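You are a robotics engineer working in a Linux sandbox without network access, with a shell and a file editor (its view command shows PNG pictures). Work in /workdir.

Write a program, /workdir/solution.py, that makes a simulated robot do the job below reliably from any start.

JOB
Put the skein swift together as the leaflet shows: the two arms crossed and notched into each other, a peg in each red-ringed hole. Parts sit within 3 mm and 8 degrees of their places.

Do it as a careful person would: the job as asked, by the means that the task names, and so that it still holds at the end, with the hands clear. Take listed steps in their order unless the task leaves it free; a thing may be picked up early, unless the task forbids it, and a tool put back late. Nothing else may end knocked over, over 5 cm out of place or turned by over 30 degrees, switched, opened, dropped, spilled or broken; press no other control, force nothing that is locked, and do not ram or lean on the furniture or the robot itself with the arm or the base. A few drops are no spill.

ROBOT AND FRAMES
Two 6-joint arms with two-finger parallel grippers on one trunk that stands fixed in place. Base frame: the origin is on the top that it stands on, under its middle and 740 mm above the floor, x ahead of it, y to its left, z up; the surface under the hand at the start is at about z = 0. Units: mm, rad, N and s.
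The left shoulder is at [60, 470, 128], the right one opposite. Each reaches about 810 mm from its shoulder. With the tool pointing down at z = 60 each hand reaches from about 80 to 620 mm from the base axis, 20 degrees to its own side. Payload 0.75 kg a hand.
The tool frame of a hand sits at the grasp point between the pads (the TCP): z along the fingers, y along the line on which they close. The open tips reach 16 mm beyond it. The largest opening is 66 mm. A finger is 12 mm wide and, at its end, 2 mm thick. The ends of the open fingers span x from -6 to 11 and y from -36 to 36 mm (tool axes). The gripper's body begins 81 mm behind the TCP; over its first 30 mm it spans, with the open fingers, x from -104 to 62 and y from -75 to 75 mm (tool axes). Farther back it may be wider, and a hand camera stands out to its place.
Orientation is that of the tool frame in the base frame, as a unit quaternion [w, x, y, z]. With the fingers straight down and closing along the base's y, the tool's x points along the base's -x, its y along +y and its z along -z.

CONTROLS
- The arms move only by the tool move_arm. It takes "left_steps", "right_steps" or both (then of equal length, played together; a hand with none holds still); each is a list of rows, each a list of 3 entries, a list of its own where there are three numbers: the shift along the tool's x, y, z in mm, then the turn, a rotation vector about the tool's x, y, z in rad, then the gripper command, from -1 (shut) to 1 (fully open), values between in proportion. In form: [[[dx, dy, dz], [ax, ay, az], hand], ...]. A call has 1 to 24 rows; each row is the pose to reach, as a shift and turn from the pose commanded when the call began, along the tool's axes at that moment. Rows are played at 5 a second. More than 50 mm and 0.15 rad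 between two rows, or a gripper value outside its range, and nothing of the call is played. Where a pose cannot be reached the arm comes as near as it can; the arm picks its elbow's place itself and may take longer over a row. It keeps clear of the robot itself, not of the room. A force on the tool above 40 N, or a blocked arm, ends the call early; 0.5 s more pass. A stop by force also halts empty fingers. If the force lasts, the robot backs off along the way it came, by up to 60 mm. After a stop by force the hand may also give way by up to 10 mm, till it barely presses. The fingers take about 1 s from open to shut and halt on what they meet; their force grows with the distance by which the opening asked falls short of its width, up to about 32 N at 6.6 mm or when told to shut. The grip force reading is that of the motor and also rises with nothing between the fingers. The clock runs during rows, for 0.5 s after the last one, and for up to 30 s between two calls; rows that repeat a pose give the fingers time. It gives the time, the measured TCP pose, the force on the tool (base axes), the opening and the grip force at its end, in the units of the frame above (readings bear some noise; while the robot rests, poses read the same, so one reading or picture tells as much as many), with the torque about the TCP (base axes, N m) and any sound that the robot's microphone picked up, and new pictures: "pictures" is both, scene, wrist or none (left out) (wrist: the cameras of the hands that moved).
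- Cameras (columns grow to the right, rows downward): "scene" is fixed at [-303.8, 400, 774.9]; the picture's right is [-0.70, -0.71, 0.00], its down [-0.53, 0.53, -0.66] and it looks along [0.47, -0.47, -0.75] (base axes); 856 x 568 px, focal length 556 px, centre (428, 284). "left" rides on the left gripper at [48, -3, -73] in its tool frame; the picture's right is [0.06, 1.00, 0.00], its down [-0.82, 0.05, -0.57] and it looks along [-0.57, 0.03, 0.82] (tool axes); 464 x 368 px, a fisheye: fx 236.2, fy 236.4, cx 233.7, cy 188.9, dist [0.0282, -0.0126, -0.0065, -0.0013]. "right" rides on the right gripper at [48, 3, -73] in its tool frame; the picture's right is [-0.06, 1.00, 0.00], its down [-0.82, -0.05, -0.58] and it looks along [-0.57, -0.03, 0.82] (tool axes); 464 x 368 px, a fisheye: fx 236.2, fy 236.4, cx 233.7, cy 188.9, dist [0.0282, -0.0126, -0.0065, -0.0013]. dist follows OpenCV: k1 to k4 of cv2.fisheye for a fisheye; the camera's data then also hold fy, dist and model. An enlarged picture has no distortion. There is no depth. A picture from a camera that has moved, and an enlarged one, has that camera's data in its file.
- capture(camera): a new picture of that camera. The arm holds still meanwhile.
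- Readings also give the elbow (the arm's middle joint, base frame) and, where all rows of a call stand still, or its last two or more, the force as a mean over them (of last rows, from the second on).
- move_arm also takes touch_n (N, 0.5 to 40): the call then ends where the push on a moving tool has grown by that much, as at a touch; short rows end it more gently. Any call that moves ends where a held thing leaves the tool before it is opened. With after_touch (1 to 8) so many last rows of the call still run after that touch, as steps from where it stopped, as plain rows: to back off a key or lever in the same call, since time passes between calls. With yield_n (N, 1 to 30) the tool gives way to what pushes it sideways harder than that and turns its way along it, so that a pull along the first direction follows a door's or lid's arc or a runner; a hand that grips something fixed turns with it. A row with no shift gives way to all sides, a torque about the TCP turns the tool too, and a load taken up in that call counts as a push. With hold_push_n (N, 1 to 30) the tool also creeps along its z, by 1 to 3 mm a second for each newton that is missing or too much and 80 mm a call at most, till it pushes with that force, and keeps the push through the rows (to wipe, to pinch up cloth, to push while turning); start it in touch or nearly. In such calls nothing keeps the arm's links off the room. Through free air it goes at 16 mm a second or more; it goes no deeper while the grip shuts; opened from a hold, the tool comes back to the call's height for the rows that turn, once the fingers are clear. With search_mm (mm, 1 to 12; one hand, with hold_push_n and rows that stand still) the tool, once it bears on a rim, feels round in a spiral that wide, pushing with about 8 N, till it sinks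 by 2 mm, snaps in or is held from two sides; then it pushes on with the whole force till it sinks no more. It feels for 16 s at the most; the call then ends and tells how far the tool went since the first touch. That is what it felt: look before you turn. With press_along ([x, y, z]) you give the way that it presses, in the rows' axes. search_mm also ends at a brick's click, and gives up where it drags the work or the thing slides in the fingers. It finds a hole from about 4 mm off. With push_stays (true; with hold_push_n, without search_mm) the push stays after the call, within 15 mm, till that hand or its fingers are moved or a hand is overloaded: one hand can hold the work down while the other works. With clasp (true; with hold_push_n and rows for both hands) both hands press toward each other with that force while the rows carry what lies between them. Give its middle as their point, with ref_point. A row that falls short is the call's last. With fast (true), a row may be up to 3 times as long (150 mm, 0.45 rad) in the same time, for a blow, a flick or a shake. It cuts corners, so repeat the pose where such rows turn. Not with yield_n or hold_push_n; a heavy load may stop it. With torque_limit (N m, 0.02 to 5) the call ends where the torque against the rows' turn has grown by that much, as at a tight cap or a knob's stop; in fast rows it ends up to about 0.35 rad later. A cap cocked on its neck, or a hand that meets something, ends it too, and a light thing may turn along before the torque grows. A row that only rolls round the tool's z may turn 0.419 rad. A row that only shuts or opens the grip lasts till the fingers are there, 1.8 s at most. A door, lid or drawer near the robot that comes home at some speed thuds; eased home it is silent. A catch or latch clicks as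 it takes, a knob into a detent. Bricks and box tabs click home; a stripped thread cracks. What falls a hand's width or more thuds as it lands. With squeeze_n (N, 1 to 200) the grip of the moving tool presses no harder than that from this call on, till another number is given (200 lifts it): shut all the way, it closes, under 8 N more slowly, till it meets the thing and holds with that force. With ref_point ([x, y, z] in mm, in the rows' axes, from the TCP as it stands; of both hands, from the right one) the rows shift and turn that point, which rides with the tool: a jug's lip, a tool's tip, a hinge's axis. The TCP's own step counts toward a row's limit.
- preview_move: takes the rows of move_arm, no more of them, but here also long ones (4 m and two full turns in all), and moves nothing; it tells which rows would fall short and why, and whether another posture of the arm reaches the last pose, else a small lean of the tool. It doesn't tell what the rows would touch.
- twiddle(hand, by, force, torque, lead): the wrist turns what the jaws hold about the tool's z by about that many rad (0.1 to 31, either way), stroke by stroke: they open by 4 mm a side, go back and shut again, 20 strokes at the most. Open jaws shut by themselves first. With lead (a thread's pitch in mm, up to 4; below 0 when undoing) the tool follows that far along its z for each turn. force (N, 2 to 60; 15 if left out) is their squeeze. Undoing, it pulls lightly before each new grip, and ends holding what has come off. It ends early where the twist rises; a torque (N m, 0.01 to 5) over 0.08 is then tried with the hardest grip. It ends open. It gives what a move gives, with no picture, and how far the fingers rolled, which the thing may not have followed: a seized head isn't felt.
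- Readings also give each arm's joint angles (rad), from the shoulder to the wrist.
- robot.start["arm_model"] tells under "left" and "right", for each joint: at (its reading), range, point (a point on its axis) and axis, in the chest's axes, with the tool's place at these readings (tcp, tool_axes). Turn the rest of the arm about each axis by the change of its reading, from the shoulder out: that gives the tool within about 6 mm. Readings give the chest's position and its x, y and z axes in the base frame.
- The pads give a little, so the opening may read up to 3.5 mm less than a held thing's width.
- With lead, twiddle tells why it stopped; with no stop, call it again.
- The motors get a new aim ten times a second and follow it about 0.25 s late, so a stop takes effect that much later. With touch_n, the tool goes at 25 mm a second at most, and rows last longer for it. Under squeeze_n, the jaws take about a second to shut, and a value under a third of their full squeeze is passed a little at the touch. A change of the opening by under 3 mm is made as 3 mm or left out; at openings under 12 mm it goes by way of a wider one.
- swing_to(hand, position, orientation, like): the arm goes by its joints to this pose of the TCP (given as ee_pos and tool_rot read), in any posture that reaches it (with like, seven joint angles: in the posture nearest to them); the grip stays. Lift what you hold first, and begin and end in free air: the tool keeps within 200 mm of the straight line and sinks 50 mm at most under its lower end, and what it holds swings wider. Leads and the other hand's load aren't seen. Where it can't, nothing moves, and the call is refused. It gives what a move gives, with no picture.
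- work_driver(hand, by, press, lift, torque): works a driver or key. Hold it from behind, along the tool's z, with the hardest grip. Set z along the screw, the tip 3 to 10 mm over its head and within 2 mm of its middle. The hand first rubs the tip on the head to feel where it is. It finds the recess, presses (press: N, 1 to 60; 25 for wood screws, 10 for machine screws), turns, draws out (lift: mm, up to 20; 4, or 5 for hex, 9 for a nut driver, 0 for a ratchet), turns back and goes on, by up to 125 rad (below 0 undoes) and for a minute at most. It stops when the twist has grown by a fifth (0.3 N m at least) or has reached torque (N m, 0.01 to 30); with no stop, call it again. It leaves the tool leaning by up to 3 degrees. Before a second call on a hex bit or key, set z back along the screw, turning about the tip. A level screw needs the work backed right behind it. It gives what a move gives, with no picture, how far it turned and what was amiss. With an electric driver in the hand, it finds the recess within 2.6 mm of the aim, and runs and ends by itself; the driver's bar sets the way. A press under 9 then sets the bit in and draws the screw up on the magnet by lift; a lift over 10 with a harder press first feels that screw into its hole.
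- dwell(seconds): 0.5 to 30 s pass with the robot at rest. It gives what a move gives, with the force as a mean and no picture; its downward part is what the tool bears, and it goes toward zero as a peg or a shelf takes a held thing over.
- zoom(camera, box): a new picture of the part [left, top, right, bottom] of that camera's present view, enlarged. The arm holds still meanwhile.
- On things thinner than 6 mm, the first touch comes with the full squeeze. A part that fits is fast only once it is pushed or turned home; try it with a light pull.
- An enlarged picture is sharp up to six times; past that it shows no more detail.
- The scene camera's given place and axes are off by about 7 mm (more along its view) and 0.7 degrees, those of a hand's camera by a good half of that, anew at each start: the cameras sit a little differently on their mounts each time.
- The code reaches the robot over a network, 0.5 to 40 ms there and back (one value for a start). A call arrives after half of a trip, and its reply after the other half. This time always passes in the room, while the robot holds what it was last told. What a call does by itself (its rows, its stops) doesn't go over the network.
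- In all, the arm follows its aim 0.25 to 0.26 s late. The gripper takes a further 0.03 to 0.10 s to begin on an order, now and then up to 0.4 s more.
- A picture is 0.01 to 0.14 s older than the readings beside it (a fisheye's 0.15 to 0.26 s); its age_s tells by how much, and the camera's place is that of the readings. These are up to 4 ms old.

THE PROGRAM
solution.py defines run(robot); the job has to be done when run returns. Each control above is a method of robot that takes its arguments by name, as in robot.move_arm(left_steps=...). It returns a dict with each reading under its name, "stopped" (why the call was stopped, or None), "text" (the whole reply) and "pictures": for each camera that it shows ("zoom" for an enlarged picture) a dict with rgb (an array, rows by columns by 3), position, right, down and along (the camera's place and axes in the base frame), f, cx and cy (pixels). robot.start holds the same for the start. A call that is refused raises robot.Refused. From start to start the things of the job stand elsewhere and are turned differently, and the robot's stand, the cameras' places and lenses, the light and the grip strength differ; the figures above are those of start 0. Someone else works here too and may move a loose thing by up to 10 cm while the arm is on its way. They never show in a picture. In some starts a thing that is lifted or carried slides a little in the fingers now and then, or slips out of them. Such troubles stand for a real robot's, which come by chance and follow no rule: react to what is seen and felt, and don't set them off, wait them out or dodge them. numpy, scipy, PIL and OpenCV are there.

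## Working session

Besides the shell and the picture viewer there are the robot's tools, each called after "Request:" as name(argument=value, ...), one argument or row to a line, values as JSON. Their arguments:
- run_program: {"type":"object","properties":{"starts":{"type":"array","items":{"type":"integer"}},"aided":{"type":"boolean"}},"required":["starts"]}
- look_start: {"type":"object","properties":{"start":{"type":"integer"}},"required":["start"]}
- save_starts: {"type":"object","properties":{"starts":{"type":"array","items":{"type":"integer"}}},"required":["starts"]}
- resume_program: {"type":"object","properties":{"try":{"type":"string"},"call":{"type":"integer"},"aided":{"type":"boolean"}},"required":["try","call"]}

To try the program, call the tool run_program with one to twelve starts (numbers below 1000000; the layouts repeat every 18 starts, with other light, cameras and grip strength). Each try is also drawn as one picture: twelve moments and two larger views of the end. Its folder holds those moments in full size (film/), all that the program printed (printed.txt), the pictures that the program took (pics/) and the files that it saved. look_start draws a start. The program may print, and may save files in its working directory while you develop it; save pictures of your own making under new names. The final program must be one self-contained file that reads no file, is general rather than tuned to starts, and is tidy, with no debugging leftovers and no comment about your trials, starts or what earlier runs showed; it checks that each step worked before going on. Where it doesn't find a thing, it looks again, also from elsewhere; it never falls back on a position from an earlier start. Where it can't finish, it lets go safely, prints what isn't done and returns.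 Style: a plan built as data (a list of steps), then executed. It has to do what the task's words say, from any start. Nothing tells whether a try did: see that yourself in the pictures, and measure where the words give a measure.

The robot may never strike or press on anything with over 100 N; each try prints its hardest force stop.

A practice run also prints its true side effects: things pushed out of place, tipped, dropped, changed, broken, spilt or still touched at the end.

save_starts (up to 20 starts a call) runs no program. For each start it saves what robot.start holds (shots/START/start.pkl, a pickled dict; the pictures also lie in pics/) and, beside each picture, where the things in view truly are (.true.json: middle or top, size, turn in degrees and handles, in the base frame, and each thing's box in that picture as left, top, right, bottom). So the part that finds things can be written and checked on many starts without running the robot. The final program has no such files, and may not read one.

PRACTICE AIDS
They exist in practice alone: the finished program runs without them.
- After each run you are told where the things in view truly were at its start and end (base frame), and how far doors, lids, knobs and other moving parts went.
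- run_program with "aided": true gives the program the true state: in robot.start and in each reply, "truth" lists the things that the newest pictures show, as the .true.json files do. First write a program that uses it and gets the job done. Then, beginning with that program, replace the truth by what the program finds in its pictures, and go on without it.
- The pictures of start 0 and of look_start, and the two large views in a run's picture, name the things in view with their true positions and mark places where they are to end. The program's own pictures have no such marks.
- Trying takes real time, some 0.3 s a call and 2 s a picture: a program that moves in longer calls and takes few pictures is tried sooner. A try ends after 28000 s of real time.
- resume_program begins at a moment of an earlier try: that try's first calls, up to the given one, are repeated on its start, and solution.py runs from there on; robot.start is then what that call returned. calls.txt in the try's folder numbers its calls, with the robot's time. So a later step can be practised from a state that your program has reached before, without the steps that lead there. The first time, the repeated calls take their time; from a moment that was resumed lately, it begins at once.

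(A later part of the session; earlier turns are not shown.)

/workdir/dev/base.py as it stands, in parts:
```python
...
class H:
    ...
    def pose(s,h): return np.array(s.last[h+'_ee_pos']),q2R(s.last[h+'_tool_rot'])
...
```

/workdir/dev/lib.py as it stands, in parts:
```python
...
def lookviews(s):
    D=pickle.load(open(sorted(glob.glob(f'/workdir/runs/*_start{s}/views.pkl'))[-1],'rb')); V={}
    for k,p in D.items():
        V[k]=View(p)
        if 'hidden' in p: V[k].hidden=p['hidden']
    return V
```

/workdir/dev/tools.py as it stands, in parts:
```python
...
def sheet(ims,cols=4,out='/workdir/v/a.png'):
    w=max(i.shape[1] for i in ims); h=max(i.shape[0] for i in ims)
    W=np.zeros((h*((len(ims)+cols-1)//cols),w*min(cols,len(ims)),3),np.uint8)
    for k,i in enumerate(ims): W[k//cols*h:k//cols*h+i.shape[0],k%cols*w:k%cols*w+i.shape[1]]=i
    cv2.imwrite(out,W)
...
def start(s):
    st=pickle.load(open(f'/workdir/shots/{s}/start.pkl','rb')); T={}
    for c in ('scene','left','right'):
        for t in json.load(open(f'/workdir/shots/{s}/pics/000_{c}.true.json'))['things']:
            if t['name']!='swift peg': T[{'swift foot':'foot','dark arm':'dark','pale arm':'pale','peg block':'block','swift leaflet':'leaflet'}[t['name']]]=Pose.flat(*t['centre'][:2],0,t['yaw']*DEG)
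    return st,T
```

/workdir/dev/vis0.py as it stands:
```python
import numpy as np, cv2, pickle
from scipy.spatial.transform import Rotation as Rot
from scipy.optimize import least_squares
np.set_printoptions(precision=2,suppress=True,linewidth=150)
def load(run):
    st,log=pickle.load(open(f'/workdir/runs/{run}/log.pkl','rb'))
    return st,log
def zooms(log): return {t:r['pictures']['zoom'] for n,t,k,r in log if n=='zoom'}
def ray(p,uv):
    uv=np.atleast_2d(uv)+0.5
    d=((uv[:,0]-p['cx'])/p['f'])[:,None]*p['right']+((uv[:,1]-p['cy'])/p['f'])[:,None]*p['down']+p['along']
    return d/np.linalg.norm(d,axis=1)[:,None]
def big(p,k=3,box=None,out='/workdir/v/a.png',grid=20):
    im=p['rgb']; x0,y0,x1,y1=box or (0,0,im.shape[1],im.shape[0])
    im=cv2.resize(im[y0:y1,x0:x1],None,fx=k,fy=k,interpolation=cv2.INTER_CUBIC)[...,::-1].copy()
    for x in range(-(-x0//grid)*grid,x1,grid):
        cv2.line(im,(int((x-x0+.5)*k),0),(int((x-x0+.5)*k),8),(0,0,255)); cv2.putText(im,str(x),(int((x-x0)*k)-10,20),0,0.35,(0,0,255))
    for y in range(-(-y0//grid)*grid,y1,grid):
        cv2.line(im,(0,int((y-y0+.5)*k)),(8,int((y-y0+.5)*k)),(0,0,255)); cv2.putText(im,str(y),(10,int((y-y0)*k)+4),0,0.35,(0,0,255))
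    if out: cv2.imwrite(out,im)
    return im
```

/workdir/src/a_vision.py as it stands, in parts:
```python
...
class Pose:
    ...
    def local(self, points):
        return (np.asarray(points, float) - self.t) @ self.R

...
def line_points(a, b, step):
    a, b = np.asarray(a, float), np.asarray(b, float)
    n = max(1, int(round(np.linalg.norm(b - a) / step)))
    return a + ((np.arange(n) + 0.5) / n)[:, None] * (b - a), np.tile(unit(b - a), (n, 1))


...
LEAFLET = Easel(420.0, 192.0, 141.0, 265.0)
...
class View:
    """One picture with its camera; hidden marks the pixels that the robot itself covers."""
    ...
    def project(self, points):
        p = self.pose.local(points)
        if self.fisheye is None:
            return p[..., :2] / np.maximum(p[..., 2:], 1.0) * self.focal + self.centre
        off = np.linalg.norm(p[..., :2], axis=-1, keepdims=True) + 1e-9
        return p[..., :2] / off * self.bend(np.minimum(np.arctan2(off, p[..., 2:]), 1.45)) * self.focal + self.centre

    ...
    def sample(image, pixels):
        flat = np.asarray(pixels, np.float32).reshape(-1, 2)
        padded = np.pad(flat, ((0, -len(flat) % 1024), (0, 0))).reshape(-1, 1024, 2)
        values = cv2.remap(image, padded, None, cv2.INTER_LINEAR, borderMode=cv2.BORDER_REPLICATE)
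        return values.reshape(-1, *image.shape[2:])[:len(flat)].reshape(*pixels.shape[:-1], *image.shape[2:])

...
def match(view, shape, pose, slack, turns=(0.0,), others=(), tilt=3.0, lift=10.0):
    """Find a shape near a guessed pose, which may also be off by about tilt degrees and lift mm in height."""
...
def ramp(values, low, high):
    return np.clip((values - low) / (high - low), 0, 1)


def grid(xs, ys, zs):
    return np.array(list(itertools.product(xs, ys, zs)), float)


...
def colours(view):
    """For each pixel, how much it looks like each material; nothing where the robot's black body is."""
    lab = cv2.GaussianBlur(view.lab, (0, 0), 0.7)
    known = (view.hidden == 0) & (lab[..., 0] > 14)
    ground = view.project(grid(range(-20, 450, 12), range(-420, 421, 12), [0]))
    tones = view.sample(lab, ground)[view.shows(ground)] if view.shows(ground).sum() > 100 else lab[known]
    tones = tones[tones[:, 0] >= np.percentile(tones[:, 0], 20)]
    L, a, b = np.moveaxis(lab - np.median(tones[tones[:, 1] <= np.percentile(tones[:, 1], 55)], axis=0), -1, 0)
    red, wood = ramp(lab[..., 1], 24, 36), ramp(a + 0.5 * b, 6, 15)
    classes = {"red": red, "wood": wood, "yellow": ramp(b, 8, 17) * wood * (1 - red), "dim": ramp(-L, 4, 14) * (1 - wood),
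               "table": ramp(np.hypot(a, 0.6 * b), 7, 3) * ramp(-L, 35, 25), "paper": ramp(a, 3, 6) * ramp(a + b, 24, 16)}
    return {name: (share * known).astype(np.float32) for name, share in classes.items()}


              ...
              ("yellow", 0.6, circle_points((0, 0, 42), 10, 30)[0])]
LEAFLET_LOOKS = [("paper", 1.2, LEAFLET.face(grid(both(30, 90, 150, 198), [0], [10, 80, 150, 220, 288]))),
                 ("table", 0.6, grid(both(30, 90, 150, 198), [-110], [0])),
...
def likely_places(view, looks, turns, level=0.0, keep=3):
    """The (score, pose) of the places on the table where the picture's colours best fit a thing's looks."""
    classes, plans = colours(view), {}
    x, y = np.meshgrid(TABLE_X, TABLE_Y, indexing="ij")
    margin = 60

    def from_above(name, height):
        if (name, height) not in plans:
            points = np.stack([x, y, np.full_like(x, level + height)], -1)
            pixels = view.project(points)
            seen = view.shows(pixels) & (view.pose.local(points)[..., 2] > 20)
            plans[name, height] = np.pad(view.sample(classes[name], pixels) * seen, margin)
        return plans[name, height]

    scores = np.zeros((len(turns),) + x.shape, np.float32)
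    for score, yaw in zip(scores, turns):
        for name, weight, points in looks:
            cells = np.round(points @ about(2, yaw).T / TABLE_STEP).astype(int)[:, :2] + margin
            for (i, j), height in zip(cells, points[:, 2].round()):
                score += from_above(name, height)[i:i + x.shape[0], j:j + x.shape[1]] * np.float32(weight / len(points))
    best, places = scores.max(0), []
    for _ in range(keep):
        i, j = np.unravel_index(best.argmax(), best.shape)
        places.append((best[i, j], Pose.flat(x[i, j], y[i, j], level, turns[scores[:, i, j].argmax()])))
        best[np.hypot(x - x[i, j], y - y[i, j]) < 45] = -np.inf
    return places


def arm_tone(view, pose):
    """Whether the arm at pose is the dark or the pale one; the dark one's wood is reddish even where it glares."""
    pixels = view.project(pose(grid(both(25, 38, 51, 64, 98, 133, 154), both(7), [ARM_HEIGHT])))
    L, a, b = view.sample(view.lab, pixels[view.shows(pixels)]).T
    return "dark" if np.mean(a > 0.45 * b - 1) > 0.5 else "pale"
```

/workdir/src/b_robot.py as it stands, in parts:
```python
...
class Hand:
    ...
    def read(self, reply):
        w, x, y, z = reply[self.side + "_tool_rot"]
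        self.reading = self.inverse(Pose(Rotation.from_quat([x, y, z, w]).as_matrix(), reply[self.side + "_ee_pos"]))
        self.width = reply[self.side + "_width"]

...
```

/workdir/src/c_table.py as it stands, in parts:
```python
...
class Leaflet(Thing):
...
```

```bash
cd /workdir && cat src/c_table.py
```

```text
# ---------------------------------------------------------------- what stands on the table

def solid(centre, half, radius=0.0, R=None):
    """A box with these half sizes, widened by radius across its z: with no width of its own, a cylinder."""
    return Pose(R, centre), np.array(half, float), radius


def pillar(x, y, radius, height):
    return solid((x, y, height / 2), (0, 0, height / 2), radius)


def rod(a, b, radius):
    return solid((a + b) / 2, (0, 0, np.linalg.norm(b - a) / 2), radius, swing(UP, unit(b - a)))


def distances(points, solids):
    """Signed distance of each point from each solid."""
    flat, columns = points.reshape(-1, 3).astype(np.float32), []
    for pose, half, radius in solids:
        x, y, z = np.abs((flat - pose.t.astype(np.float32)) @ pose.R.astype(np.float32)).T - half.astype(np.float32)[:, None]
        across = np.hypot(np.maximum(x, 0), np.maximum(y, 0)) + np.minimum(np.maximum(x, y), 0) - np.float32(radius)
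        columns.append(np.hypot(np.maximum(across, 0), np.maximum(z, 0)) + np.minimum(np.maximum(across, z), 0))
    return np.stack(columns, -1).reshape(*points.shape[:-1], -1)


def upright(pose, pivot=(0, 0, 0)):
    """The pose stood exactly level about one of its points, unless it clearly leans."""
    return pose.turned(swing(pose.axis, UP), pose(pivot)) if angle_between(pose.axis, UP) < 7 * DEG else pose


def tool_down(yaw, lean):
    """Tool rotation with the fingers leaning from straight down toward yaw, and the camera on the opposite side."""
    return about(2, yaw) @ about(1, -np.asarray(lean, float)) @ np.diag([-1.0, 1, -1])


def grasp(lean, pad, point):
    """The tool's pose in a part's frame that puts a spot between the pads on a point of the part."""
    R = tool_down(0.0, lean * DEG)
    return Pose(R, point - R @ pad)


class Thing:
    """A loose thing: pose is where it was last seen (None if unknown), base the thing that it sits on (None: the table)."""
    turns, wobble, least_score, tilt_error, symmetry = np.zeros(1), np.zeros(1), 0.9, None, 0
    looks = solids = shape = None

    def __init__(self, name):
        self.name, self.pose, self.base, self.anchor = name, None, None, None

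    def extent(self, margin):
        """Corners of a box round the thing, for aiming a camera."""
        return self.pose(np.vstack([pose(grid(both(1), both(1), both(1)) * (half + (radius + margin, radius + margin, 0)))
                                    for pose, half, radius in self.solids]))


class Foot(Thing):
    shape, looks, least_score, tilt_error = FOOT, FOOT_LOOKS, 0.7, (0.6, 0.6)
    solids = [pillar(0, 0, FOOT_RADIUS, 16), pillar(0, 0, 19, SEAT_HEIGHT), pillar(0, 0, 4, PIN_TOP)]


class Block(Thing):
    shape, looks, tilt_error = BLOCK, BLOCK_LOOKS, (2.0, 2.0)
    turns, wobble = np.arange(0, 180, 10) * DEG, np.array([-10, -5, 0, 5, 10, 80, 85, 90, 95, 100]) * DEG
    solids = [solid((0, 0, BLOCK_HEIGHT / 2), (55, 60, BLOCK_HEIGHT / 2))]


class Leaflet(Thing):
    shape, looks, least_score = LEAFLET, LEAFLET_LOOKS, 1.0
    turns, wobble = np.arange(0, 360, 6) * DEG, np.array([-4, 0, 4]) * DEG
    solids = [solid(LEAFLET.face((0, 0, 150)), (222, 12, 160), R=LEAFLET.face.R), solid((0, 45, 85), (130, 55, 85))]


class Arm(Thing):
    """A bar of the swift. It is held beside its notch, so that the camera looks down on its middle hole."""
    looks, least_score, tilt_error = ARM_LOOKS, 0.8, (0.6, 4.0)
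    turns, wobble = np.arange(0, 180, 3) * DEG, np.arange(-9, 10, 3) * DEG
    solids = [solid((0, 0, ARM_HEIGHT / 2), (ARM_LENGTH / 2, ARM_WIDTH / 2, ARM_HEIGHT / 2))]
    balls = np.array([(x, y, 10, 11.5) for x in np.linspace(-152, 152, 19) for y in (-6, 6)])
    spins = Pose.flat(0, 0, 0, [0, np.pi])
    grasps = {lean: grasp(lean, (3.5, 0, 9), (30, 0, 12.5)) for lean in (-25, -12, 0, 12, 25)}
    pivot, opening, widths, clear_of_tips, lift = (0, 0, ARM_HEIGHT), 48.0, (25, 33), 24.0, 40.0
    close_up = grid([-75, 60], both(25), [ARM_HEIGHT])

    def __init__(self, name, tone):
        super().__init__(name)
        self.shape, self.tone = ARMS[tone], tone


class Peg(Thing):
    """A peg. It is held by its knob with a leaning hand, so that the camera sees its tenon."""
    shape, looks, least_score = PEG, LYING_PEG_LOOKS, 0.8
    turns = np.arange(0, 360, 10) * DEG
    solids = [pillar(0, 0, 10.9, PEG_LENGTH)]
    balls = np.array([(0, 0, 4, 4.5)] + [(0, 0, z, 10.5) for z in (20, 38, 56, 75)])
    spins = Pose.flat(0, 0, 0, np.arange(0, 360, 15) * DEG)
    grasps = {lean: grasp(lean, (3.5, 0, -1), (0, 0, 77)) for lean in (22, 31, 40)}
    pivot, opening, widths, clear_of_tips, lift = (0, 0, 77), 42.0, (12, 24), 28.0, 35.0
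    close_up = grid(both(22), both(22), [-5, PEG_LENGTH])


class Table:
    """The robot's picture of the table: what stands where, and how its arms get past it."""

    def __init__(self, robot):
        self.robot = robot
        self.hands = [Hand(robot, "left"), Hand(robot, "right")]
        self.foot, self.block, self.leaflet = Foot("foot"), Block("peg block"), Leaflet("leaflet")
        self.dark, self.pale = Arm("dark arm", "dark"), Arm("pale arm", "pale")
        self.pegs = [Peg(f"peg {i + 1}") for i in range(4)]
        self.things = [self.foot, self.dark, self.pale, self.block, self.leaflet] + self.pegs
        self.fixtures = [pillar(0, 0, 54, 110), rod(np.array([0.0, 0, 80]), np.array([-230.0, 0, 780]), 36)]
        for hand in self.hands:
            x, y, _ = hand.shoulder
            self.fixtures += [pillar(x, y, 105, 22), solid((x - 120, y, 32), (85, 55, 32))]
        self.chance = np.random.default_rng(0)

    def put(self, thing, pose):
        """Note a thing's pose; what sits on it goes along."""
        for rider in self.things:
            if rider.base is thing and rider.pose is not None and thing.pose is not None:
                self.put(rider, pose @ thing.pose.inv() @ rider.pose)
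        thing.pose = pose

    def placed(self):
        """All things with a known pose; a held one is where its hand has it now."""
        for hand in self.hands:
            if hand.load:
                hand.load.pose = hand.tool @ hand.hold
        return [thing for thing in self.things if thing.pose is not None]

    # -- keeping clear

    def obstacles(self, hand, without=None):
        """(owner, solid) of everything that this hand could run into."""
        found = [("table", solid((0, 0, -50), (3e3, 3e3, 50))), (hand, pillar(*hand.shoulder[:2], 62, 190))]
        found += [("fixture", fixture) for fixture in self.fixtures]
        for other in self.hands:
            if other is not hand:
                _, fore, tool = other.links(other.q)
                found += [(other, part) for part in (pillar(*other.shoulder[:2], 62, 190), rod(other.shoulder, fore.t, 50),
                                                     rod(fore.t, tool(-HAND_LENGTH * UP), 55), rod(tool(-240 * UP), tool(20 * UP), 115))]
        return found + [(thing, (thing.pose @ pose, half, radius)) for thing in self.placed() if thing is not without
                        for pose, half, radius in thing.solids]

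    def clearance(self, hand, q, opening, load=None, hold=None, touching=()):
        """How far the arm and its load are from anything, in each posture; fingers and load may be at the touching things."""
        centres, radii = hand.balls(q, opening)
        tips = len(radii) - 2 * len(FINGER_BALLS)
        if load:
            centres = np.concatenate([centres, (hand.forward(q) @ hold)(load.balls[:, :3])], -2)
            radii = np.r_[radii, load.balls[:, 3]]
        owners, solids = zip(*self.obstacles(hand, load))
        gaps = distances(centres, solids) - radii[:, None].astype(np.float32)
        gaps[..., :len(UPPER_BALLS), owners.index(hand)] = np.inf
        gaps[..., tips:, [i for i, owner in enumerate(owners) if owner in touching]] = np.inf
        return gaps.min((-1, -2))

    def strain(self, hand, tools, opening, load=None, hold=None, touching=(), room=25.0):
        """How awkward each tool pose is for this hand; infinite if it cannot be had."""
        q = hand.inverse(tools)
        wrist = tools.t - HAND_LENGTH * tools.axis - hand.shoulder
        span, spare = np.linalg.norm(wrist, axis=-1), np.minimum(q - JOINT_LOW, JOINT_HIGH - q)
        possible = (span < 597) & (spare > 0).all(-1)
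        gap = np.full(span.shape, -1.0)
        if possible.any():
            gap[possible] = self.clearance(hand, q[possible], opening, load, hold, touching)
        excess = [(span - 545) / 22, (170 - np.linalg.norm(wrist[..., :2], axis=-1)) / 40, (0.3 - spare.min(-1)) / 0.12,
                  3 * (1 - gap / room), np.abs(q[..., 3]) / 0.8, np.abs(q[..., WRIST_ROLL]) / 4]
        return np.where(gap > 1.5, sum(np.maximum(x, 0) ** 2 for x in excess), np.inf)

    def route(self, hand, goal):
        """Postures to pass through on the way to goal, well clear of everything."""
        start, opening = hand.q, max(hand.width, 0)
        travel = np.linalg.norm(np.diff(hand.balls(np.linspace(start, goal, 9), opening)[0], axis=0), axis=-1).max(1).sum()
        share = np.linspace(0, 1, int(np.clip(travel / 22, 8, 36)))[:, None]

        def rate(vias):
            knots = np.concatenate([np.tile(start, (len(vias), 1, 1)), vias, np.tile(goal, (len(vias), 1, 1))], 1)
            q = knots[:, :-1, None] + share * np.diff(knots, axis=1)[:, :, None]
            gaps = self.clearance(hand, q, opening, hand.load, hand.hold)
            stride = np.linalg.norm(np.diff(knots, axis=1) * (500, 500, 350, 150, 200, 120), axis=-1)[..., None] / len(share)
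            height = hand.forward(q).t[..., 2] / 300 if hand.load else 0
            least = gaps.min((1, 2))
            cost = (stride * (1 + height + (np.maximum(32 - gaps, 0) / 6) ** 2)).sum((1, 2))
            return cost + 300 * np.maximum(needed - least, 0), least

        needed = min(14.0, self.clearance(hand, np.array([start, goal]), opening, hand.load, hand.hold).min() - 1)
        straight = np.linspace(start, goal, 4)[None, 1:3]
        if rate(straight)[1][0] >= (30 if needed == 14 else needed):
            return [goal]
        ends = np.array([start, goal])
        raised = np.array([(0, -up, -bend, 0, up + bend, 0) for up in (0, 0.15, 0.35, 0.6, 0.9) for bend in (0.2, 0, -0.3, -0.6)])
        vias = np.concatenate([straight + raised[:, None], ends + raised[:, None]])
        for spread in (0.3, 0.2, 0.15, 0.1, 0.05, 0.0):
            vias = np.clip(vias, JOINT_LOW, JOINT_HIGH)
            cost, least = rate(vias)
            best, gap = vias[np.argsort(cost)[:4]], least[cost.argmin()]
            vias = np.concatenate([best, np.repeat(best, 7, 0) + self.chance.normal(0, spread, (28, 2, 6)) * (0.6, 0.6, 1, 1, 1, 1.5)])
        if gap < min(needed, 5):
            raise Trouble(f"there is no free way for the {hand.side} arm")
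        return [*best[0], goal]

    def travel(self, hand, q):
        for posture in self.route(hand, q):
            hand.move(posture, 20.0 if hand.load else 30.0)

    def park(self, hand):
        if np.abs(hand.q - PARKED).max() > 0.15:
            self.travel(hand, PARKED)

    def take_turn(self, hand):
        """Get the other arm out of this one's way."""
        for other in self.hands:
            if other is not hand and not other.load:
                self.park(other)

    def go_and_face(self, hand, point, distance, unlike=()):
        """Bring the hand's camera to look at a point from some distance, turned otherwise than the unlike tool poses."""
        yaws, leans = np.meshgrid(np.arange(0, 360, 20) * DEG, np.array([-25, -12, 0, 15, 30]) * DEG)
        R = tool_down(yaws.ravel(), leans.ravel())
        tools = Pose(R, point - R @ (hand.mount.t + distance * unit(np.array([-0.3, 0, 1]))))
        cost = self.strain(hand, tools, hand.width, hand.load, hand.hold, room=60.0)
        for earlier in unlike:
            cost += 6 * np.maximum(1.2 - np.linalg.norm(rotvec_of(R @ earlier.R.T), axis=1), 0)
        if np.isinf(cost.min()):
            return False
        self.travel(hand, hand.inverse(tools[cost.argmin()]))
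        return True

    # -- seeing

    def scene(self, points=None):
        """A new picture of the scene camera, whole or enlarged round the given points."""
        if points is None:
            view = View(self.robot.capture(camera="scene")["pictures"]["scene"])
        else:
            box = View(self.robot.start["pictures"]["scene"]).box_round(points)
            view = View(self.robot.zoom(camera="scene", box=box)["pictures"]["zoom"])
        view.hide_balls(np.linspace((0, 0, 30), (-230, 0, 780), 40), np.r_[48, 45, 40, np.full(37, 26)])
        for hand in self.hands:
            view.hide_balls(*hand.balls(hand.q, hand.width))
        return view

    def others(self, thing):
        return [(other.shape, other.pose) for other in self.placed() if other is not thing]

    def accept(self, thing, pose, hand):
        """Take a pose as seen; a thing that stands on the table also teaches the hand its joint offsets."""
        if hand is None:
            thing.anchor = np.r_[pose.t[:2], pose.R[:2, 0] if len(thing.turns) > 1 else (0, 0)]
        elif thing.tilt_error and thing.base is None:
            pose = hand.learn(thing.name, pose, thing.tilt_error, thing.anchor)
        self.put(thing, pose)

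    def spot(self, view, thing, slack, hand=None):
        """Find a thing in a picture within slack of where it is thought to be."""
        guess = upright(thing.pose)
        fit = match(view, thing.shape, guess, slack, thing.wobble, self.others(thing))
        found = fit.support > 0.62 and fit.count > 40 and abs(fit.pose.t[2] - guess.t[2]) < 28
        if found:
            self.accept(thing, fit.pose, hand)
        return found

    def track(self, view, thing, give=(0.5, 0.5, 3), shift=4.0):
        """Follow a thing that has hardly moved since it was last seen."""
        fit = refine([view], thing.shape, thing.pose, (12, 6, 3, 2), self.others(thing), give, shift)
        found = fit.support > 0.55 and fit.count > 30
        if found:
            self.put(thing, fit.pose)
        return found

    def search(self, view, thing, hand=None):
        """Look for a thing all over a picture."""
        fits = []
        for score, guess in likely_places(view, thing.looks, thing.turns):
            if score > thing.least_score:
                fit = match(view, thing.shape, guess, 12, thing.wobble, self.others(thing))
                if fit.support > 0.62 and abs(fit.pose.t[2]) < 28 and self.could_be(view, thing, fit.pose):
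                    fits.append((score * fit.support, fit.pose))
        if fits:
            self.accept(thing, max(fits, key=lambda item: item[0])[1], hand)
        return bool(fits)

    def could_be(self, view, thing, pose):
        """The two arms are told apart by their wood."""
        return not isinstance(thing, Arm) or arm_tone(view, pose) == thing.tone
```

```bash
cd /workdir && cat dev/lib.py dev/hook.py dev/d2.py dev/build.sh dev/e5.py dev/mont.py
```

```text
import glob,sys,time,pickle,json
for f in sorted(glob.glob('/workdir/src/*.py')): exec(compile(open(f).read(),f,'exec'))
_t=open('/workdir/dev/tools.py').read(); exec(_t[_t.index('np.set_printoptions'):])
class Fake:
    Refused=RuntimeError
    def __init__(s,st): s.start=st
    def capture(s,camera): return s.start
def load(run): return pickle.load(open(f'/workdir/runs/{run}/log.pkl','rb'))
def zooms(log): return {t:r['pictures']['zoom'] for n,t,k,r in log if n=='zoom'}
def jr(h,r):
    q=np.array(r[h+'_joint angles'])[[0,1,3,4,5,6]]
    return q*np.array([-1,1,1,-1,1,-1]) if h=='left' else q
def lookviews(s):
    D=pickle.load(open(sorted(glob.glob(f'/workdir/runs/*_start{s}/views.pkl'))[-1],'rb')); V={}
    for k,p in D.items():
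        V[k]=View(p)
        if 'hidden' in p: V[k].hidden=p['hidden']
    return V

import pickle, time as _time
np.set_printoptions(precision=1,suppress=True,linewidth=170)
class Spy:
    def __init__(s,r): s.r=r; s.start=r.start; s.Refused=r.Refused; s.log=[]
    def __getattr__(s,n):
        def f(**k):
            r=getattr(s.r,n)(**k); s.log.append((n,k,{a:b for a,b in r.items() if a not in ('pictures','arm_model')})); return r
        return f
exec(open('/workdir/dev/lib.py').read())
class F2(Fake):
    pic=None
    def capture(s,camera): return {'pictures':{camera:s.pic}}
name=sys.argv[1]
for s in range(18):
    st,T=start(s); r=F2(st); r.pic=st['pictures']['scene']; W=Table(r); V={'s0':W.scene()}
    if s in (2,3,5,8,13,16):
        V.update(lookviews(s))
        for h in W.hands: h.reading=PARKED
        r.pic=pickle.load(open(f'/workdir/runs/009_start{s}/views.pkl','rb'))['scene']; V['scene']=W.scene()
    out=[]
    for k,v in V.items():
        o=[]
        if name=='tone':
            for n in ('dark','pale'):
                f=match(v,ARMS[n],T[n],40,np.array([-3,0,3])*DEG)
                if f.support>.7 and f.count>60:
                    px=v.project(f.pose(grid(both(25,38,51,64,98,133,154),both(7),[20]))); L,a,b=v.sample(v.lab,px[v.shows(px)]).T
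                    x=a-0.45*b; o.append(f"{n[0]}{np.percentile(x,25):.0f},{np.percentile(x,75):.0f}"+('!' if arm_tone(v,f.pose)!=n else ''))
        else:
            for sc,p in likely_places(v,LEAFLET_LOOKS,Leaflet.turns,keep=2):
                if sc<0.8: continue
                f=match(v,LEAFLET,p,15,Leaflet.wobble,tilt=1.5); d=np.linalg.norm((f.pose.t-T['leaflet'].t)[:2]) if 'leaflet' in T else np.linalg.norm((f.pose.t[:2]-{2:(-210,260),6:(-223,133),16:(-210,-94)}[s]))
                o.append(f"{'X' if d>40 else ''}{sc:.2f}/{f.support:.2f}({d:.0f})")
        out.append(' '.join(o))
    print(s,' | '.join(out))
#!/bin/bash
# usage: build.sh [extra files]  -> solution.py
cd /workdir; cat src/*.py "$@" > solution.py; python3 -m py_compile solution.py && wc -l solution.py

import pickle
np.set_printoptions(precision=1,suppress=True,linewidth=170)
def run(robot):
    H=[Hand(robot,s) for s in ('left','right')]; out={}
    def look(h,a,far=0): return np.array([-h.sign*a*DEG,-0.15+0.3*far,1.3-0.35*far,0,2.05,0])
    def rep(h,q,tag): print(h.side,tag,'err',(h.q-q)*1e3,'sag',h.sag*1e3,'tcp',h.tool.t)
    for h in H:
        q=h.q.copy()
        while h.forward(q).t[2]<350: q[1]-=0.02
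        h.move(q); rep(h,q,'up'); q=look(h,0); h.move(q); rep(h,q,'park')
    out['scene']=robot.capture(camera='scene')['pictures']['scene']
    for h in H:
        q=look(h,65); h.move(q); rep(h,q,'look'); print(h.find_mount(),(h.given_mount.inv()@h.mount).t)
        for k,(a,far) in enumerate(((65,0),(35,1),(85,1))):
            q=look(h,a,far); h.move(q); rep(h,q,'look'); r0=h.reading
            v=h.look(); print('  pic-read',(h.reading-r0)*1e3); out[h.side,k]=dict(rgb=v.rgb,position=v.pose.t,right=v.pose.R[:,0],down=v.pose.R[:,1],along=v.pose.R[:,2],hidden=v.hidden,q=h.reading,**{k:robot.start['pictures'][h.side][k] for k in ('f','fy','cx','cy','dist','model')})
        q=look(h,0); h.move(q); rep(h,q,'park')
    pickle.dump(out,open('views.pkl','wb'))
import sys
from PIL import Image
def mont(files,out,cols=3,size=None):
    ims=[Image.open(f).convert('RGB') if isinstance(f,str) else Image.fromarray(f) for f in files]
    if size: ims=[i.resize((size,int(i.height*size/i.width))) for i in ims]
    w=max(i.width for i in ims); h=max(i.height for i in ims)
    W=Image.new('RGB',(w*min(cols,len(ims)),h*((len(ims)+cols-1)//cols)))
    for k,i in enumerate(ims): W.paste(i,((k%cols)*w,(k//cols)*h))
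    W.save(out)
if __name__=='__main__': mont(sys.argv[3:],sys.argv[1],int(sys.argv[2]))
```

```bash
cd /workdir && cat dev/tools.py && ls runs shots/0 shots/0/pics runs/009_start2 runs/010*; cat shots/0/pics/*scene*.true.json | head -c 3000
```

```text
import sys,time; sys.path[:0]=['/workdir/dev','/workdir/src']
from vis0 import load,zooms,big,least_squares,pickle
from a_vision import *
np.set_printoptions(precision=2,suppress=True,linewidth=170)
def draw(view,items,k=1,label=None):
    im=cv2.resize(view.rgb,None,fx=k,fy=k,interpolation=cv2.INTER_CUBIC)[...,::-1].copy()
    h=cv2.resize(view.hidden,None,fx=k,fy=k,interpolation=cv2.INTER_NEAREST)
    cv2.drawContours(im,cv2.findContours(h,cv2.RETR_LIST,cv2.CHAIN_APPROX_SIMPLE)[0],-1,(255,0,255))
    for shape,pose in items:
        _,px,_=contour(view,shape,pose)
        for u,v in px: cv2.circle(im,(int(((u+.5)*k-.5)*16),int(((v+.5)*k-.5)*16)),10,(255,255,0),-1,cv2.LINE_AA,4)
    if label: cv2.putText(im,label,(4,14),0,0.5,(0,255,255),1)
    return im
def sheet(ims,cols=4,out='/workdir/v/a.png'):
    w=max(i.shape[1] for i in ims); h=max(i.shape[0] for i in ims)
    W=np.zeros((h*((len(ims)+cols-1)//cols),w*min(cols,len(ims)),3),np.uint8)
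    for k,i in enumerate(ims): W[k//cols*h:k//cols*h+i.shape[0],k%cols*w:k%cols*w+i.shape[1]]=i
    cv2.imwrite(out,W)
def darkmask(v,th=20):
    m=(cv2.GaussianBlur(v.lab[...,0],(0,0),1)<th)&(np.hypot(v.lab[...,1],v.lab[...,2])<6); m=cv2.morphologyEx(m.astype(np.uint8),cv2.MORPH_OPEN,np.ones((7,7),np.uint8))
    v.hidden=cv2.dilate(m,np.ones((9,9),np.uint8))
import json
def start(s):
    st=pickle.load(open(f'/workdir/shots/{s}/start.pkl','rb')); T={}
    for c in ('scene','left','right'):
        for t in json.load(open(f'/workdir/shots/{s}/pics/000_{c}.true.json'))['things']:
            if t['name']!='swift peg': T[{'swift foot':'foot','dark arm':'dark','pale arm':'pale','peg block':'block','swift leaflet':'leaflet'}[t['name']]]=Pose.flat(*t['centre'][:2],0,t['yaw']*DEG)
    return st,T
runs:
002_start4
003_start1
003_start15
004_start15
005_start0
006_start0
007_start0
008_start0
008_start11
008_start7
009_start13
009_start16
009_start2
009_start3
009_start5
009_start8
010_start5

runs/009_start2:
calls.txt
film
film.png
pics
printed.txt
solution.py
views.pkl

runs/010_start5:
calls.txt
film
film.png
log.pkl
pics
printed.txt
solution.py

shots/0:
pics
start.pkl

shots/0/pics:
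000_left.json
000_left.png
000_left.true.json
000_right.json
000_right.png
000_right.true.json
000_scene.json
000_scene.png
000_scene.true.json
{"time_s": 0.0, "things": [{"name": "swift foot", "centre": [199.0, -78.0, 38.0], "size": [132.0, 132.0, 76.0], "yaw": -97.0, "tilt": 0, "foot_top_z": [0.0, 76.0], "box": [385, 245, 454, 301]}, {"name": "dark arm", "centre": [116.0, 156.0, 10.0], "size": [320.0, 30.0, 20.0], "yaw": 0.0, "tilt": 0, "foot_top_z": [0.0, 20.0], "box": [285, 308, 427, 448]}, {"name": "pale arm", "centre": [122.0, 259.0, 10.0], "size": [320.0, 30.0, 20.0], "yaw": 9.0, "tilt": 0, "foot_top_z": [0.0, 20.0], "box": [220, 349, 384, 481]}, {"name": "swift peg", "centre": [197.0, -217.0, 54.0], "size": [22.0, 22.0, 85.0], "yaw": -93.0, "tilt": 0, "foot_top_z": [11.0, 96.0], "box": [466, 200, 479, 233]}, {"name": "swift peg", "centre": [267.0, -220.0, 54.0], "size": [22.0, 22.0, 85.0], "yaw": -93.0, "tilt": 0, "foot_top_z": [11.0, 96.0], "box": [442, 183, 453, 215]}, {"name": "swift peg", "centre": [194.0, -277.0, 54.0], "size": [22.0, 22.0, 85.0], "yaw": -93.0, "tilt": 0, "foot_top_z": [11.0, 96.0], "box": [488, 187, 501, 220]}, {"name": "swift peg", "centre": [264.0, -280.0, 54.0], "size": [22.0, 22.0, 85.0], "yaw": -93.0, "tilt": 0, "foot_top_z": [11.0, 96.0], "box": [463, 170, 475, 203]}, {"name": "swift leaflet", "centre": [476.0, 14.0, 133.0], "size": [420.0, 193.0, 265.0], "yaw": -72.0, "tilt": 0, "foot_top_z": [0.0, 265.0], "box": [148, 58, 387, 314]}, {"name": "peg block", "centre": [230.0, -248.0, 12.0], "size": [110.0, 120.0, 24.0], "yaw": -93.0, "tilt": 0, "foot_top_z": [0.0, 24.0], "box": [430, 191, 509, 251]}]}
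```

View /workdir/start0/pics/000_scene.png

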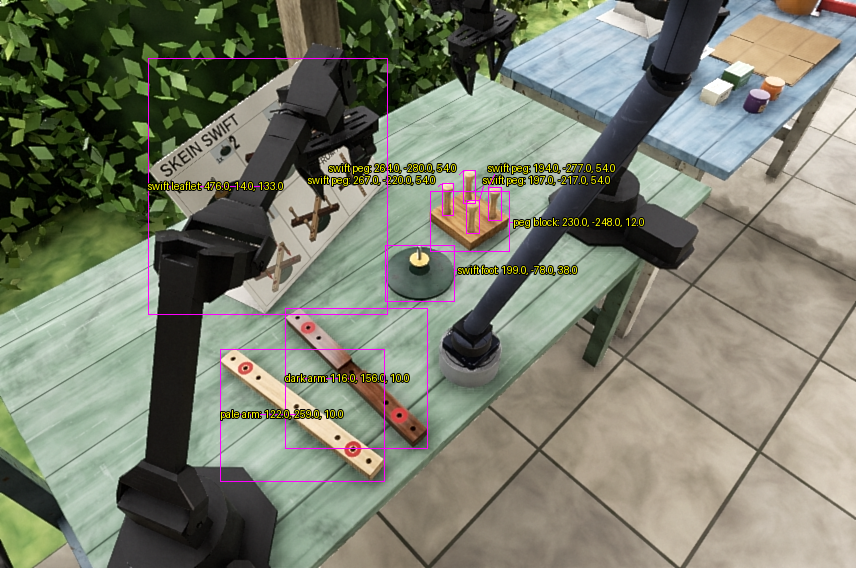

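```bash
cd /workdir && cat > dev/d3.py <<'E'
exec(open('/workdir/dev/lib.py').read())
ims=[]
for s in (2,3,5,8,13,16):
    V=lookviews(s)
    ims.append(cv2.resize(V['scene'].rgb[...,::-1],None,fx=0.7,fy=0.7,interpolation=cv2.INTER_AREA))
sheet(ims,3)
E
python3 dev/d3.py
```

```text
(no output)
```

View /workdir/v/a.png

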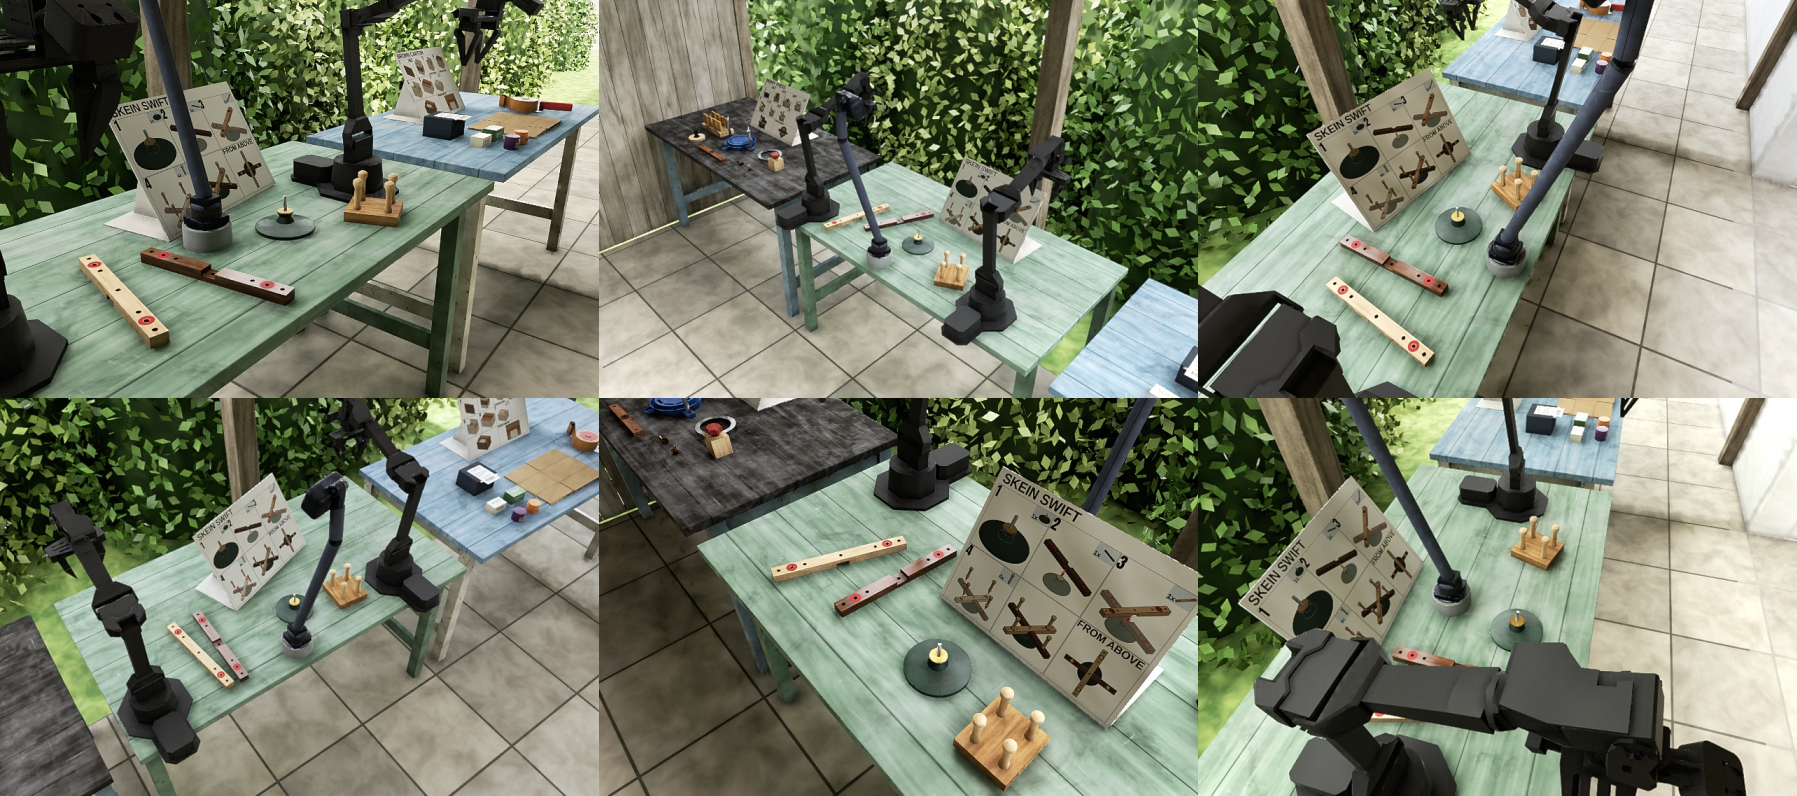

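```bash
cd /workdir && cat > dev/d3.py <<'E'
exec(open('/workdir/dev/lib.py').read())
ims=[]
for s in (3,5,8,13):
    V=lookviews(s); st,T=start(s); v=V['scene']
    f=match(v,LEAFLET,T['leaflet'],25,Leaflet.wobble,tilt=1.5); print(s,f.support,f.pose.t,T['leaflet'].t)
    X,Z=np.meshgrid(np.arange(-240,240,.6),np.arange(330,-30,-.6))
    P=f.pose(LEAFLET.face(np.stack([X,0*X,Z],-1).reshape(-1,3))).reshape(*X.shape,3)
    im=v.sample(v.rgb,v.project(P))[...,::-1].copy()
    for x in range(-200,201,50): cv2.putText(im,str(x),(int((x+240)/.6)-10,595),0,.4,(0,255,255)); cv2.line(im,(int((x+240)/.6),560),(int((x+240)/.6),580),(0,255,255))
    for z in range(0,301,50): cv2.putText(im,str(z),(2,int((330-z)/.6)),0,.4,(0,255,255)); cv2.line(im,(25,int((330-z)/.6)),(45,int((330-z)/.6)),(0,255,255))
    ims.append(im)
sheet(ims,2)
for s in range(18):
    st,T=start(s); v=View(st['pictures']['scene'])
    if 'leaflet' in T: print(s,T['leaflet'].t, (T['leaflet']@LEAFLET.face).local(v.eye))
E
python3 dev/d3.py
```

```text
3 0.4689655172413793 [ 446.03 -158.91   -2.76] [ 465. -185.    0.]
5 0.8652482269503546 [ 417.32 -140.65    2.96] [ 412. -163.    0.]
8 0.896551724137931 [373.07 -80.31  13.83] [403. -84.   0.]
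13 0.9844961240310077 [177.19 110.06   0.79] [184.  86.   0.]
0 [476.  14.   0.] [-608.08 -828.66  436.85]
1 [494.  29.   0.] [ 666.12 -900.86  217.76]
3 [ 465. -185.    0.] [ 1195.36 -1888.42   467.78]
4 [527. -58.   0.] [ 464.01 -913.26  424.58]
5 [ 412. -163.    0.] [-521.73 -958.9   421.93]
7 [461. -48.   0.] [ -898.03 -1092.07   470.69]
8 [403. -84.   0.] [-1103.09 -1443.16   834.17]
9 [456.  -4.   0.] [ 498.74 -860.86  481.91]
10 [424.   3.   0.] [ 523.48 -911.94  273.15]
11 [477. -64.   0.] [-598.62 -804.36  483.53]
12 [ 447. -155.    0.] [ -764.37 -1082.27   759.2 ]
13 [184.  86.   0.] [ 283.05 -837.28  436.91]
14 [434. -76.   0.] [ 353.51 -819.27  533.04]
15 [ 512. -157.    0.] [-809.05 -974.79  210.83]
17 [185.  91.   0.] [-630.03 -887.61  194.45]
```

View /workdir/v/a.png

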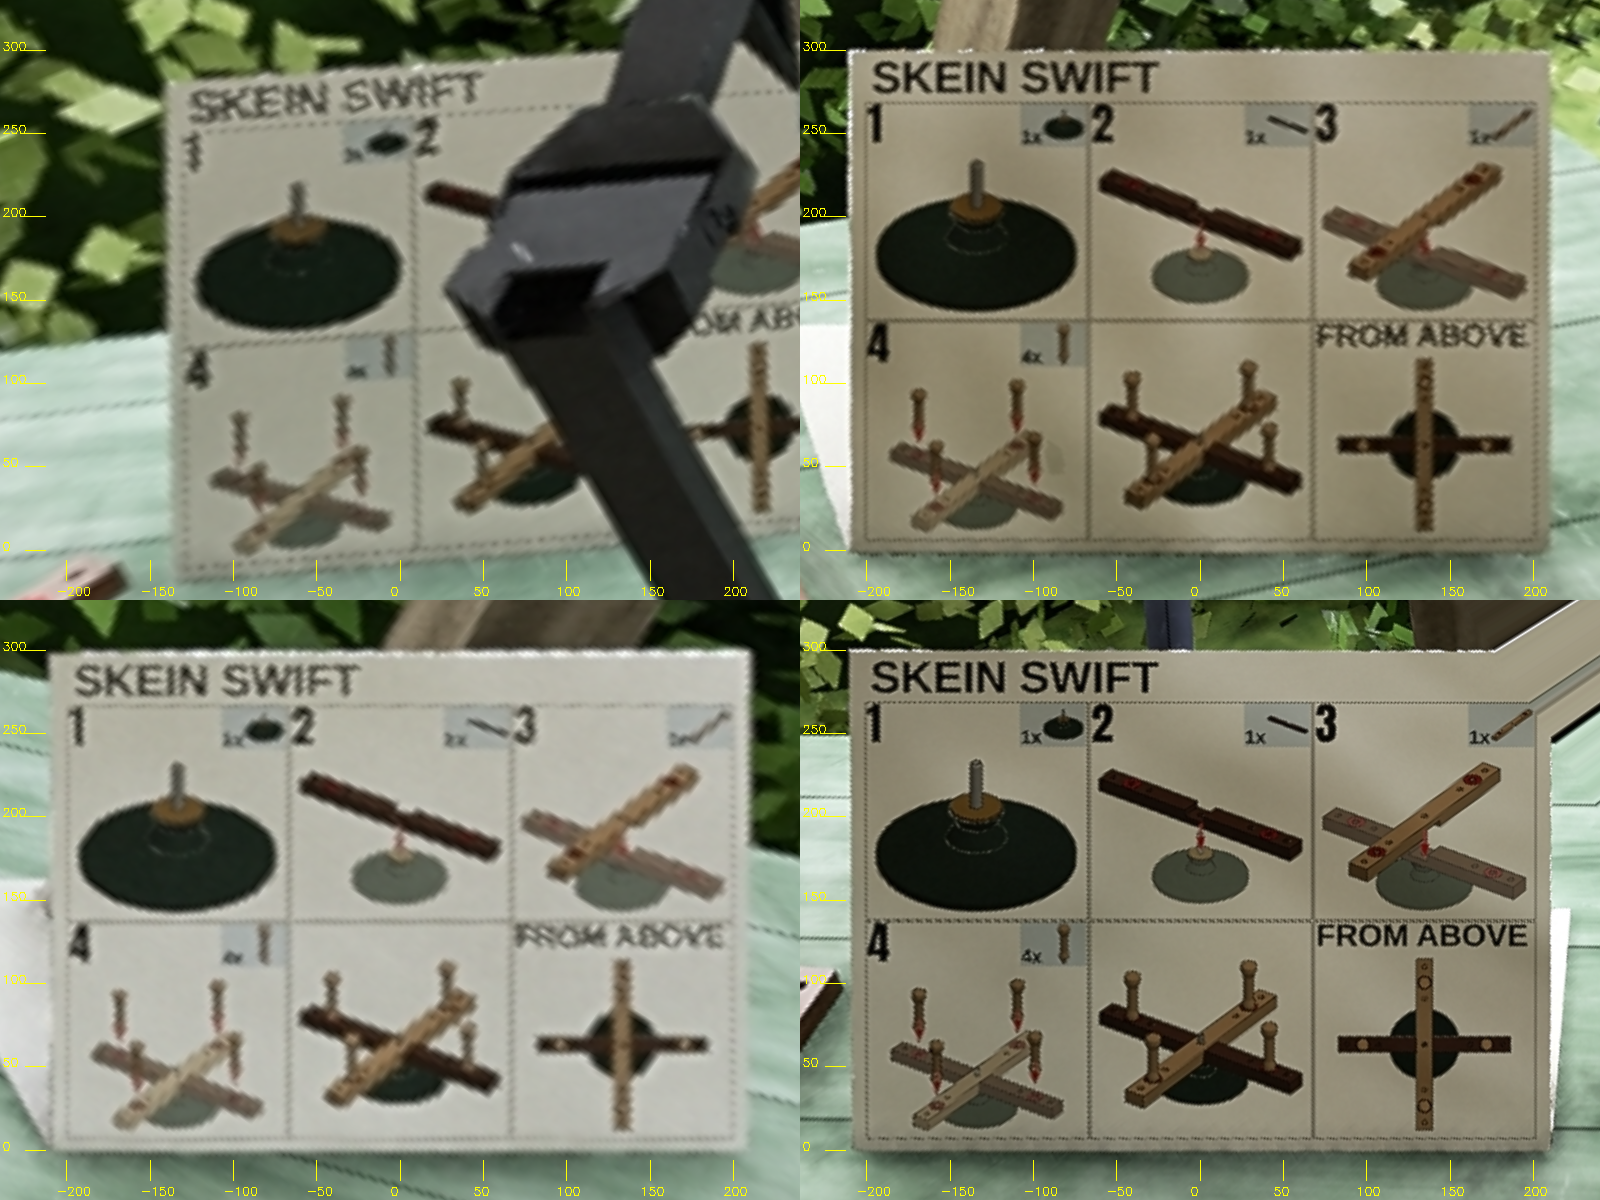

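```bash
cd /workdir && python3 - <<'E'
import re
p='src/a_vision.py'; s=open(p).read()
a=s.index('LEAFLET_LOOKS = ['); b=s.index('LYING_PEG_LOOKS')
s=s[:a]+'''DRAWINGS = [(-175, 178, -95, 178), (-160, 158, -110, 158), (-160, 198, -110, 198), (-55, 220, 55, 182), (95, 170, 175, 225),
            (110, 165, 185, 160), (-175, 55, -90, 28), (-160, 22, -110, 30), (-55, 80, 55, 42), (-40, 35, 40, 88),
            (-20, 42, 20, 42), (90, 64, 180, 64), (135, 35, 135, 95)]
INK = np.vstack([line_points((x0, 0, z0), (x1, 0, z1), 18)[0] for x0, z0, x1, z1 in DRAWINGS])
SHEET = grid(np.linspace(-195, 195, 15), [0], np.linspace(15, 285, 11))
LEAFLET_LOOKS = [("paper", 2.0, LEAFLET.face(SHEET[np.linalg.norm(SHEET[:, None] - INK, axis=-1).min(1) > 26])),
                 ("paper", -2.0, LEAFLET.face(INK))]
'''+s[b:]
s=s.replace('''    classes = {"red": red,''','''    paper = ramp(a, 3, 6) * ramp(a + b, 30, 22) * known
    white = cv2.blur(paper * lab[..., 0] ** 3, (41, 41)) / (cv2.blur(paper * lab[..., 0] ** 2, (41, 41)) + 1e-3)
    classes = {"red": red,''')
s=s.replace('''"paper": ramp(a, 3, 6) * ramp(a + b, 24, 16)}''','''"paper": paper * ramp(lab[..., 0] / (white + 1), 0.7, 0.85)}''')
s=s.replace('zip(cells, points[:, 2].round())','zip(cells, points[:, 2])')
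s=s.replace('''        if (name, height) not in plans:''','''        height = round(height) if height < 50 else round(height, -1)
        if (name, height) not in plans:''')
s=s.replace("0.45 * b - 1)","0.45 * b - 2.5)")
open(p,'w').write(s)
E
sed -i 's/if sc<0.8: continue/if sc<0.3: continue/' dev/d2.py; time python3 dev/d2.py leaf
```

```text
0 X0.91/0.17(720) X0.81/0.24(730)
1 1.34/0.95(12) X0.82/0.34(257)
2 X1.04/0.94(119) X1.00/0.29(95) | X1.29/0.90(121) X1.00/0.90(121) | X0.88/0.34(722) X0.86/0.20(508) | X0.89/0.16(685) X0.87/0.33(614) | X0.86/0.36(901) X0.86/0.38(955) | X0.99/0.25(441) X0.89/0.27(481) | X0.83/0.05(740) X0.82/0.11(718) | X1.02/0.22(526) X0.89/0.21(490)
3 X0.97/0.82(49) X0.89/0.29(832) | X1.09/0.66(61) X0.89/0.31(834) | 1.48/0.95(4) X0.90/0.25(79) | X0.98/0.39(173) X0.87/0.31(178) | X1.23/0.26(630) X0.99/0.29(643) | X0.74/0.37(627) 0.68/0.95(16) | 1.34/0.98(12) X0.74/0.35(60) | X0.92/0.38(802) X0.86/0.39(621)
4 1.57/0.97(8) X1.00/0.23(91)
5 X0.98/0.29(705) X0.92/0.42(201) | 1.58/0.87(23) X0.98/0.29(700) | 1.58/0.88(18) X0.91/0.27(105) | X0.79/0.52(203) X0.78/0.41(214) | X0.89/0.40(476) X0.82/0.26(600) | 1.02/0.66(5) X0.66/0.24(104) | X0.88/0.41(120) 0.77/0.68(9) | X0.87/0.40(653) X0.86/0.46(553)
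6 1.33/0.89(1) X0.95/0.18(691)
7 1.19/0.87(6) X0.91/0.14(692)
8 1.63/0.90(30) X1.02/0.32(745) | 1.63/0.90(30) X1.04/0.32(742) | 1.37/0.76(19) X0.87/0.26(395) | X0.84/0.48(235) X0.83/0.35(309) | X0.98/0.44(518) X0.93/0.33(504) | 1.05/1.00(16) X0.83/0.31(106) | 0.89/1.00(9) X0.65/0.26(264) | X0.84/0.58(737) X0.82/0.33(736)
9 1.27/0.97(11) X0.87/0.23(132)
10 1.31/0.84(14) X0.92/0.23(72)
11 0.99/0.89(2) X0.88/0.40(91)
12 1.31/0.98(17) X0.94/0.33(626)
13 1.12/0.99(25) X0.87/0.48(607) | 1.61/0.98(25) X0.88/0.47(604) | 1.18/0.92(16) X0.89/0.22(320) | 0.94/0.91(19) X0.83/0.17(610) | X1.00/0.38(609) X0.99/0.40(520) | 0.91/0.64(7) X0.89/0.17(234) | X0.82/0.27(492) X0.82/0.19(565) | X0.95/0.20(493) X0.95/0.44(532)
14 1.14/0.93(9) X0.88/0.23(87)
15 X1.57/0.69(45) X0.98/0.53(107)
16 1.57/0.91(1) X0.89/0.21(844) | 1.48/0.98(5) X0.88/0.11(840) | X0.82/0.22(471) X0.80/0.15(839) | X0.85/0.13(969) X0.85/0.13(966) | X0.94/0.33(750) X0.90/0.36(588) | X0.90/0.36(551) X0.86/0.43(513) | X0.84/0.15(732) X0.82/0.14(805) | X0.93/0.19(701) X0.91/0.26(809)
17 1.00/0.93(11) X0.90/0.27(347)
real	0m53.501s
user	0m51.970s
sys	0m0.654s
```

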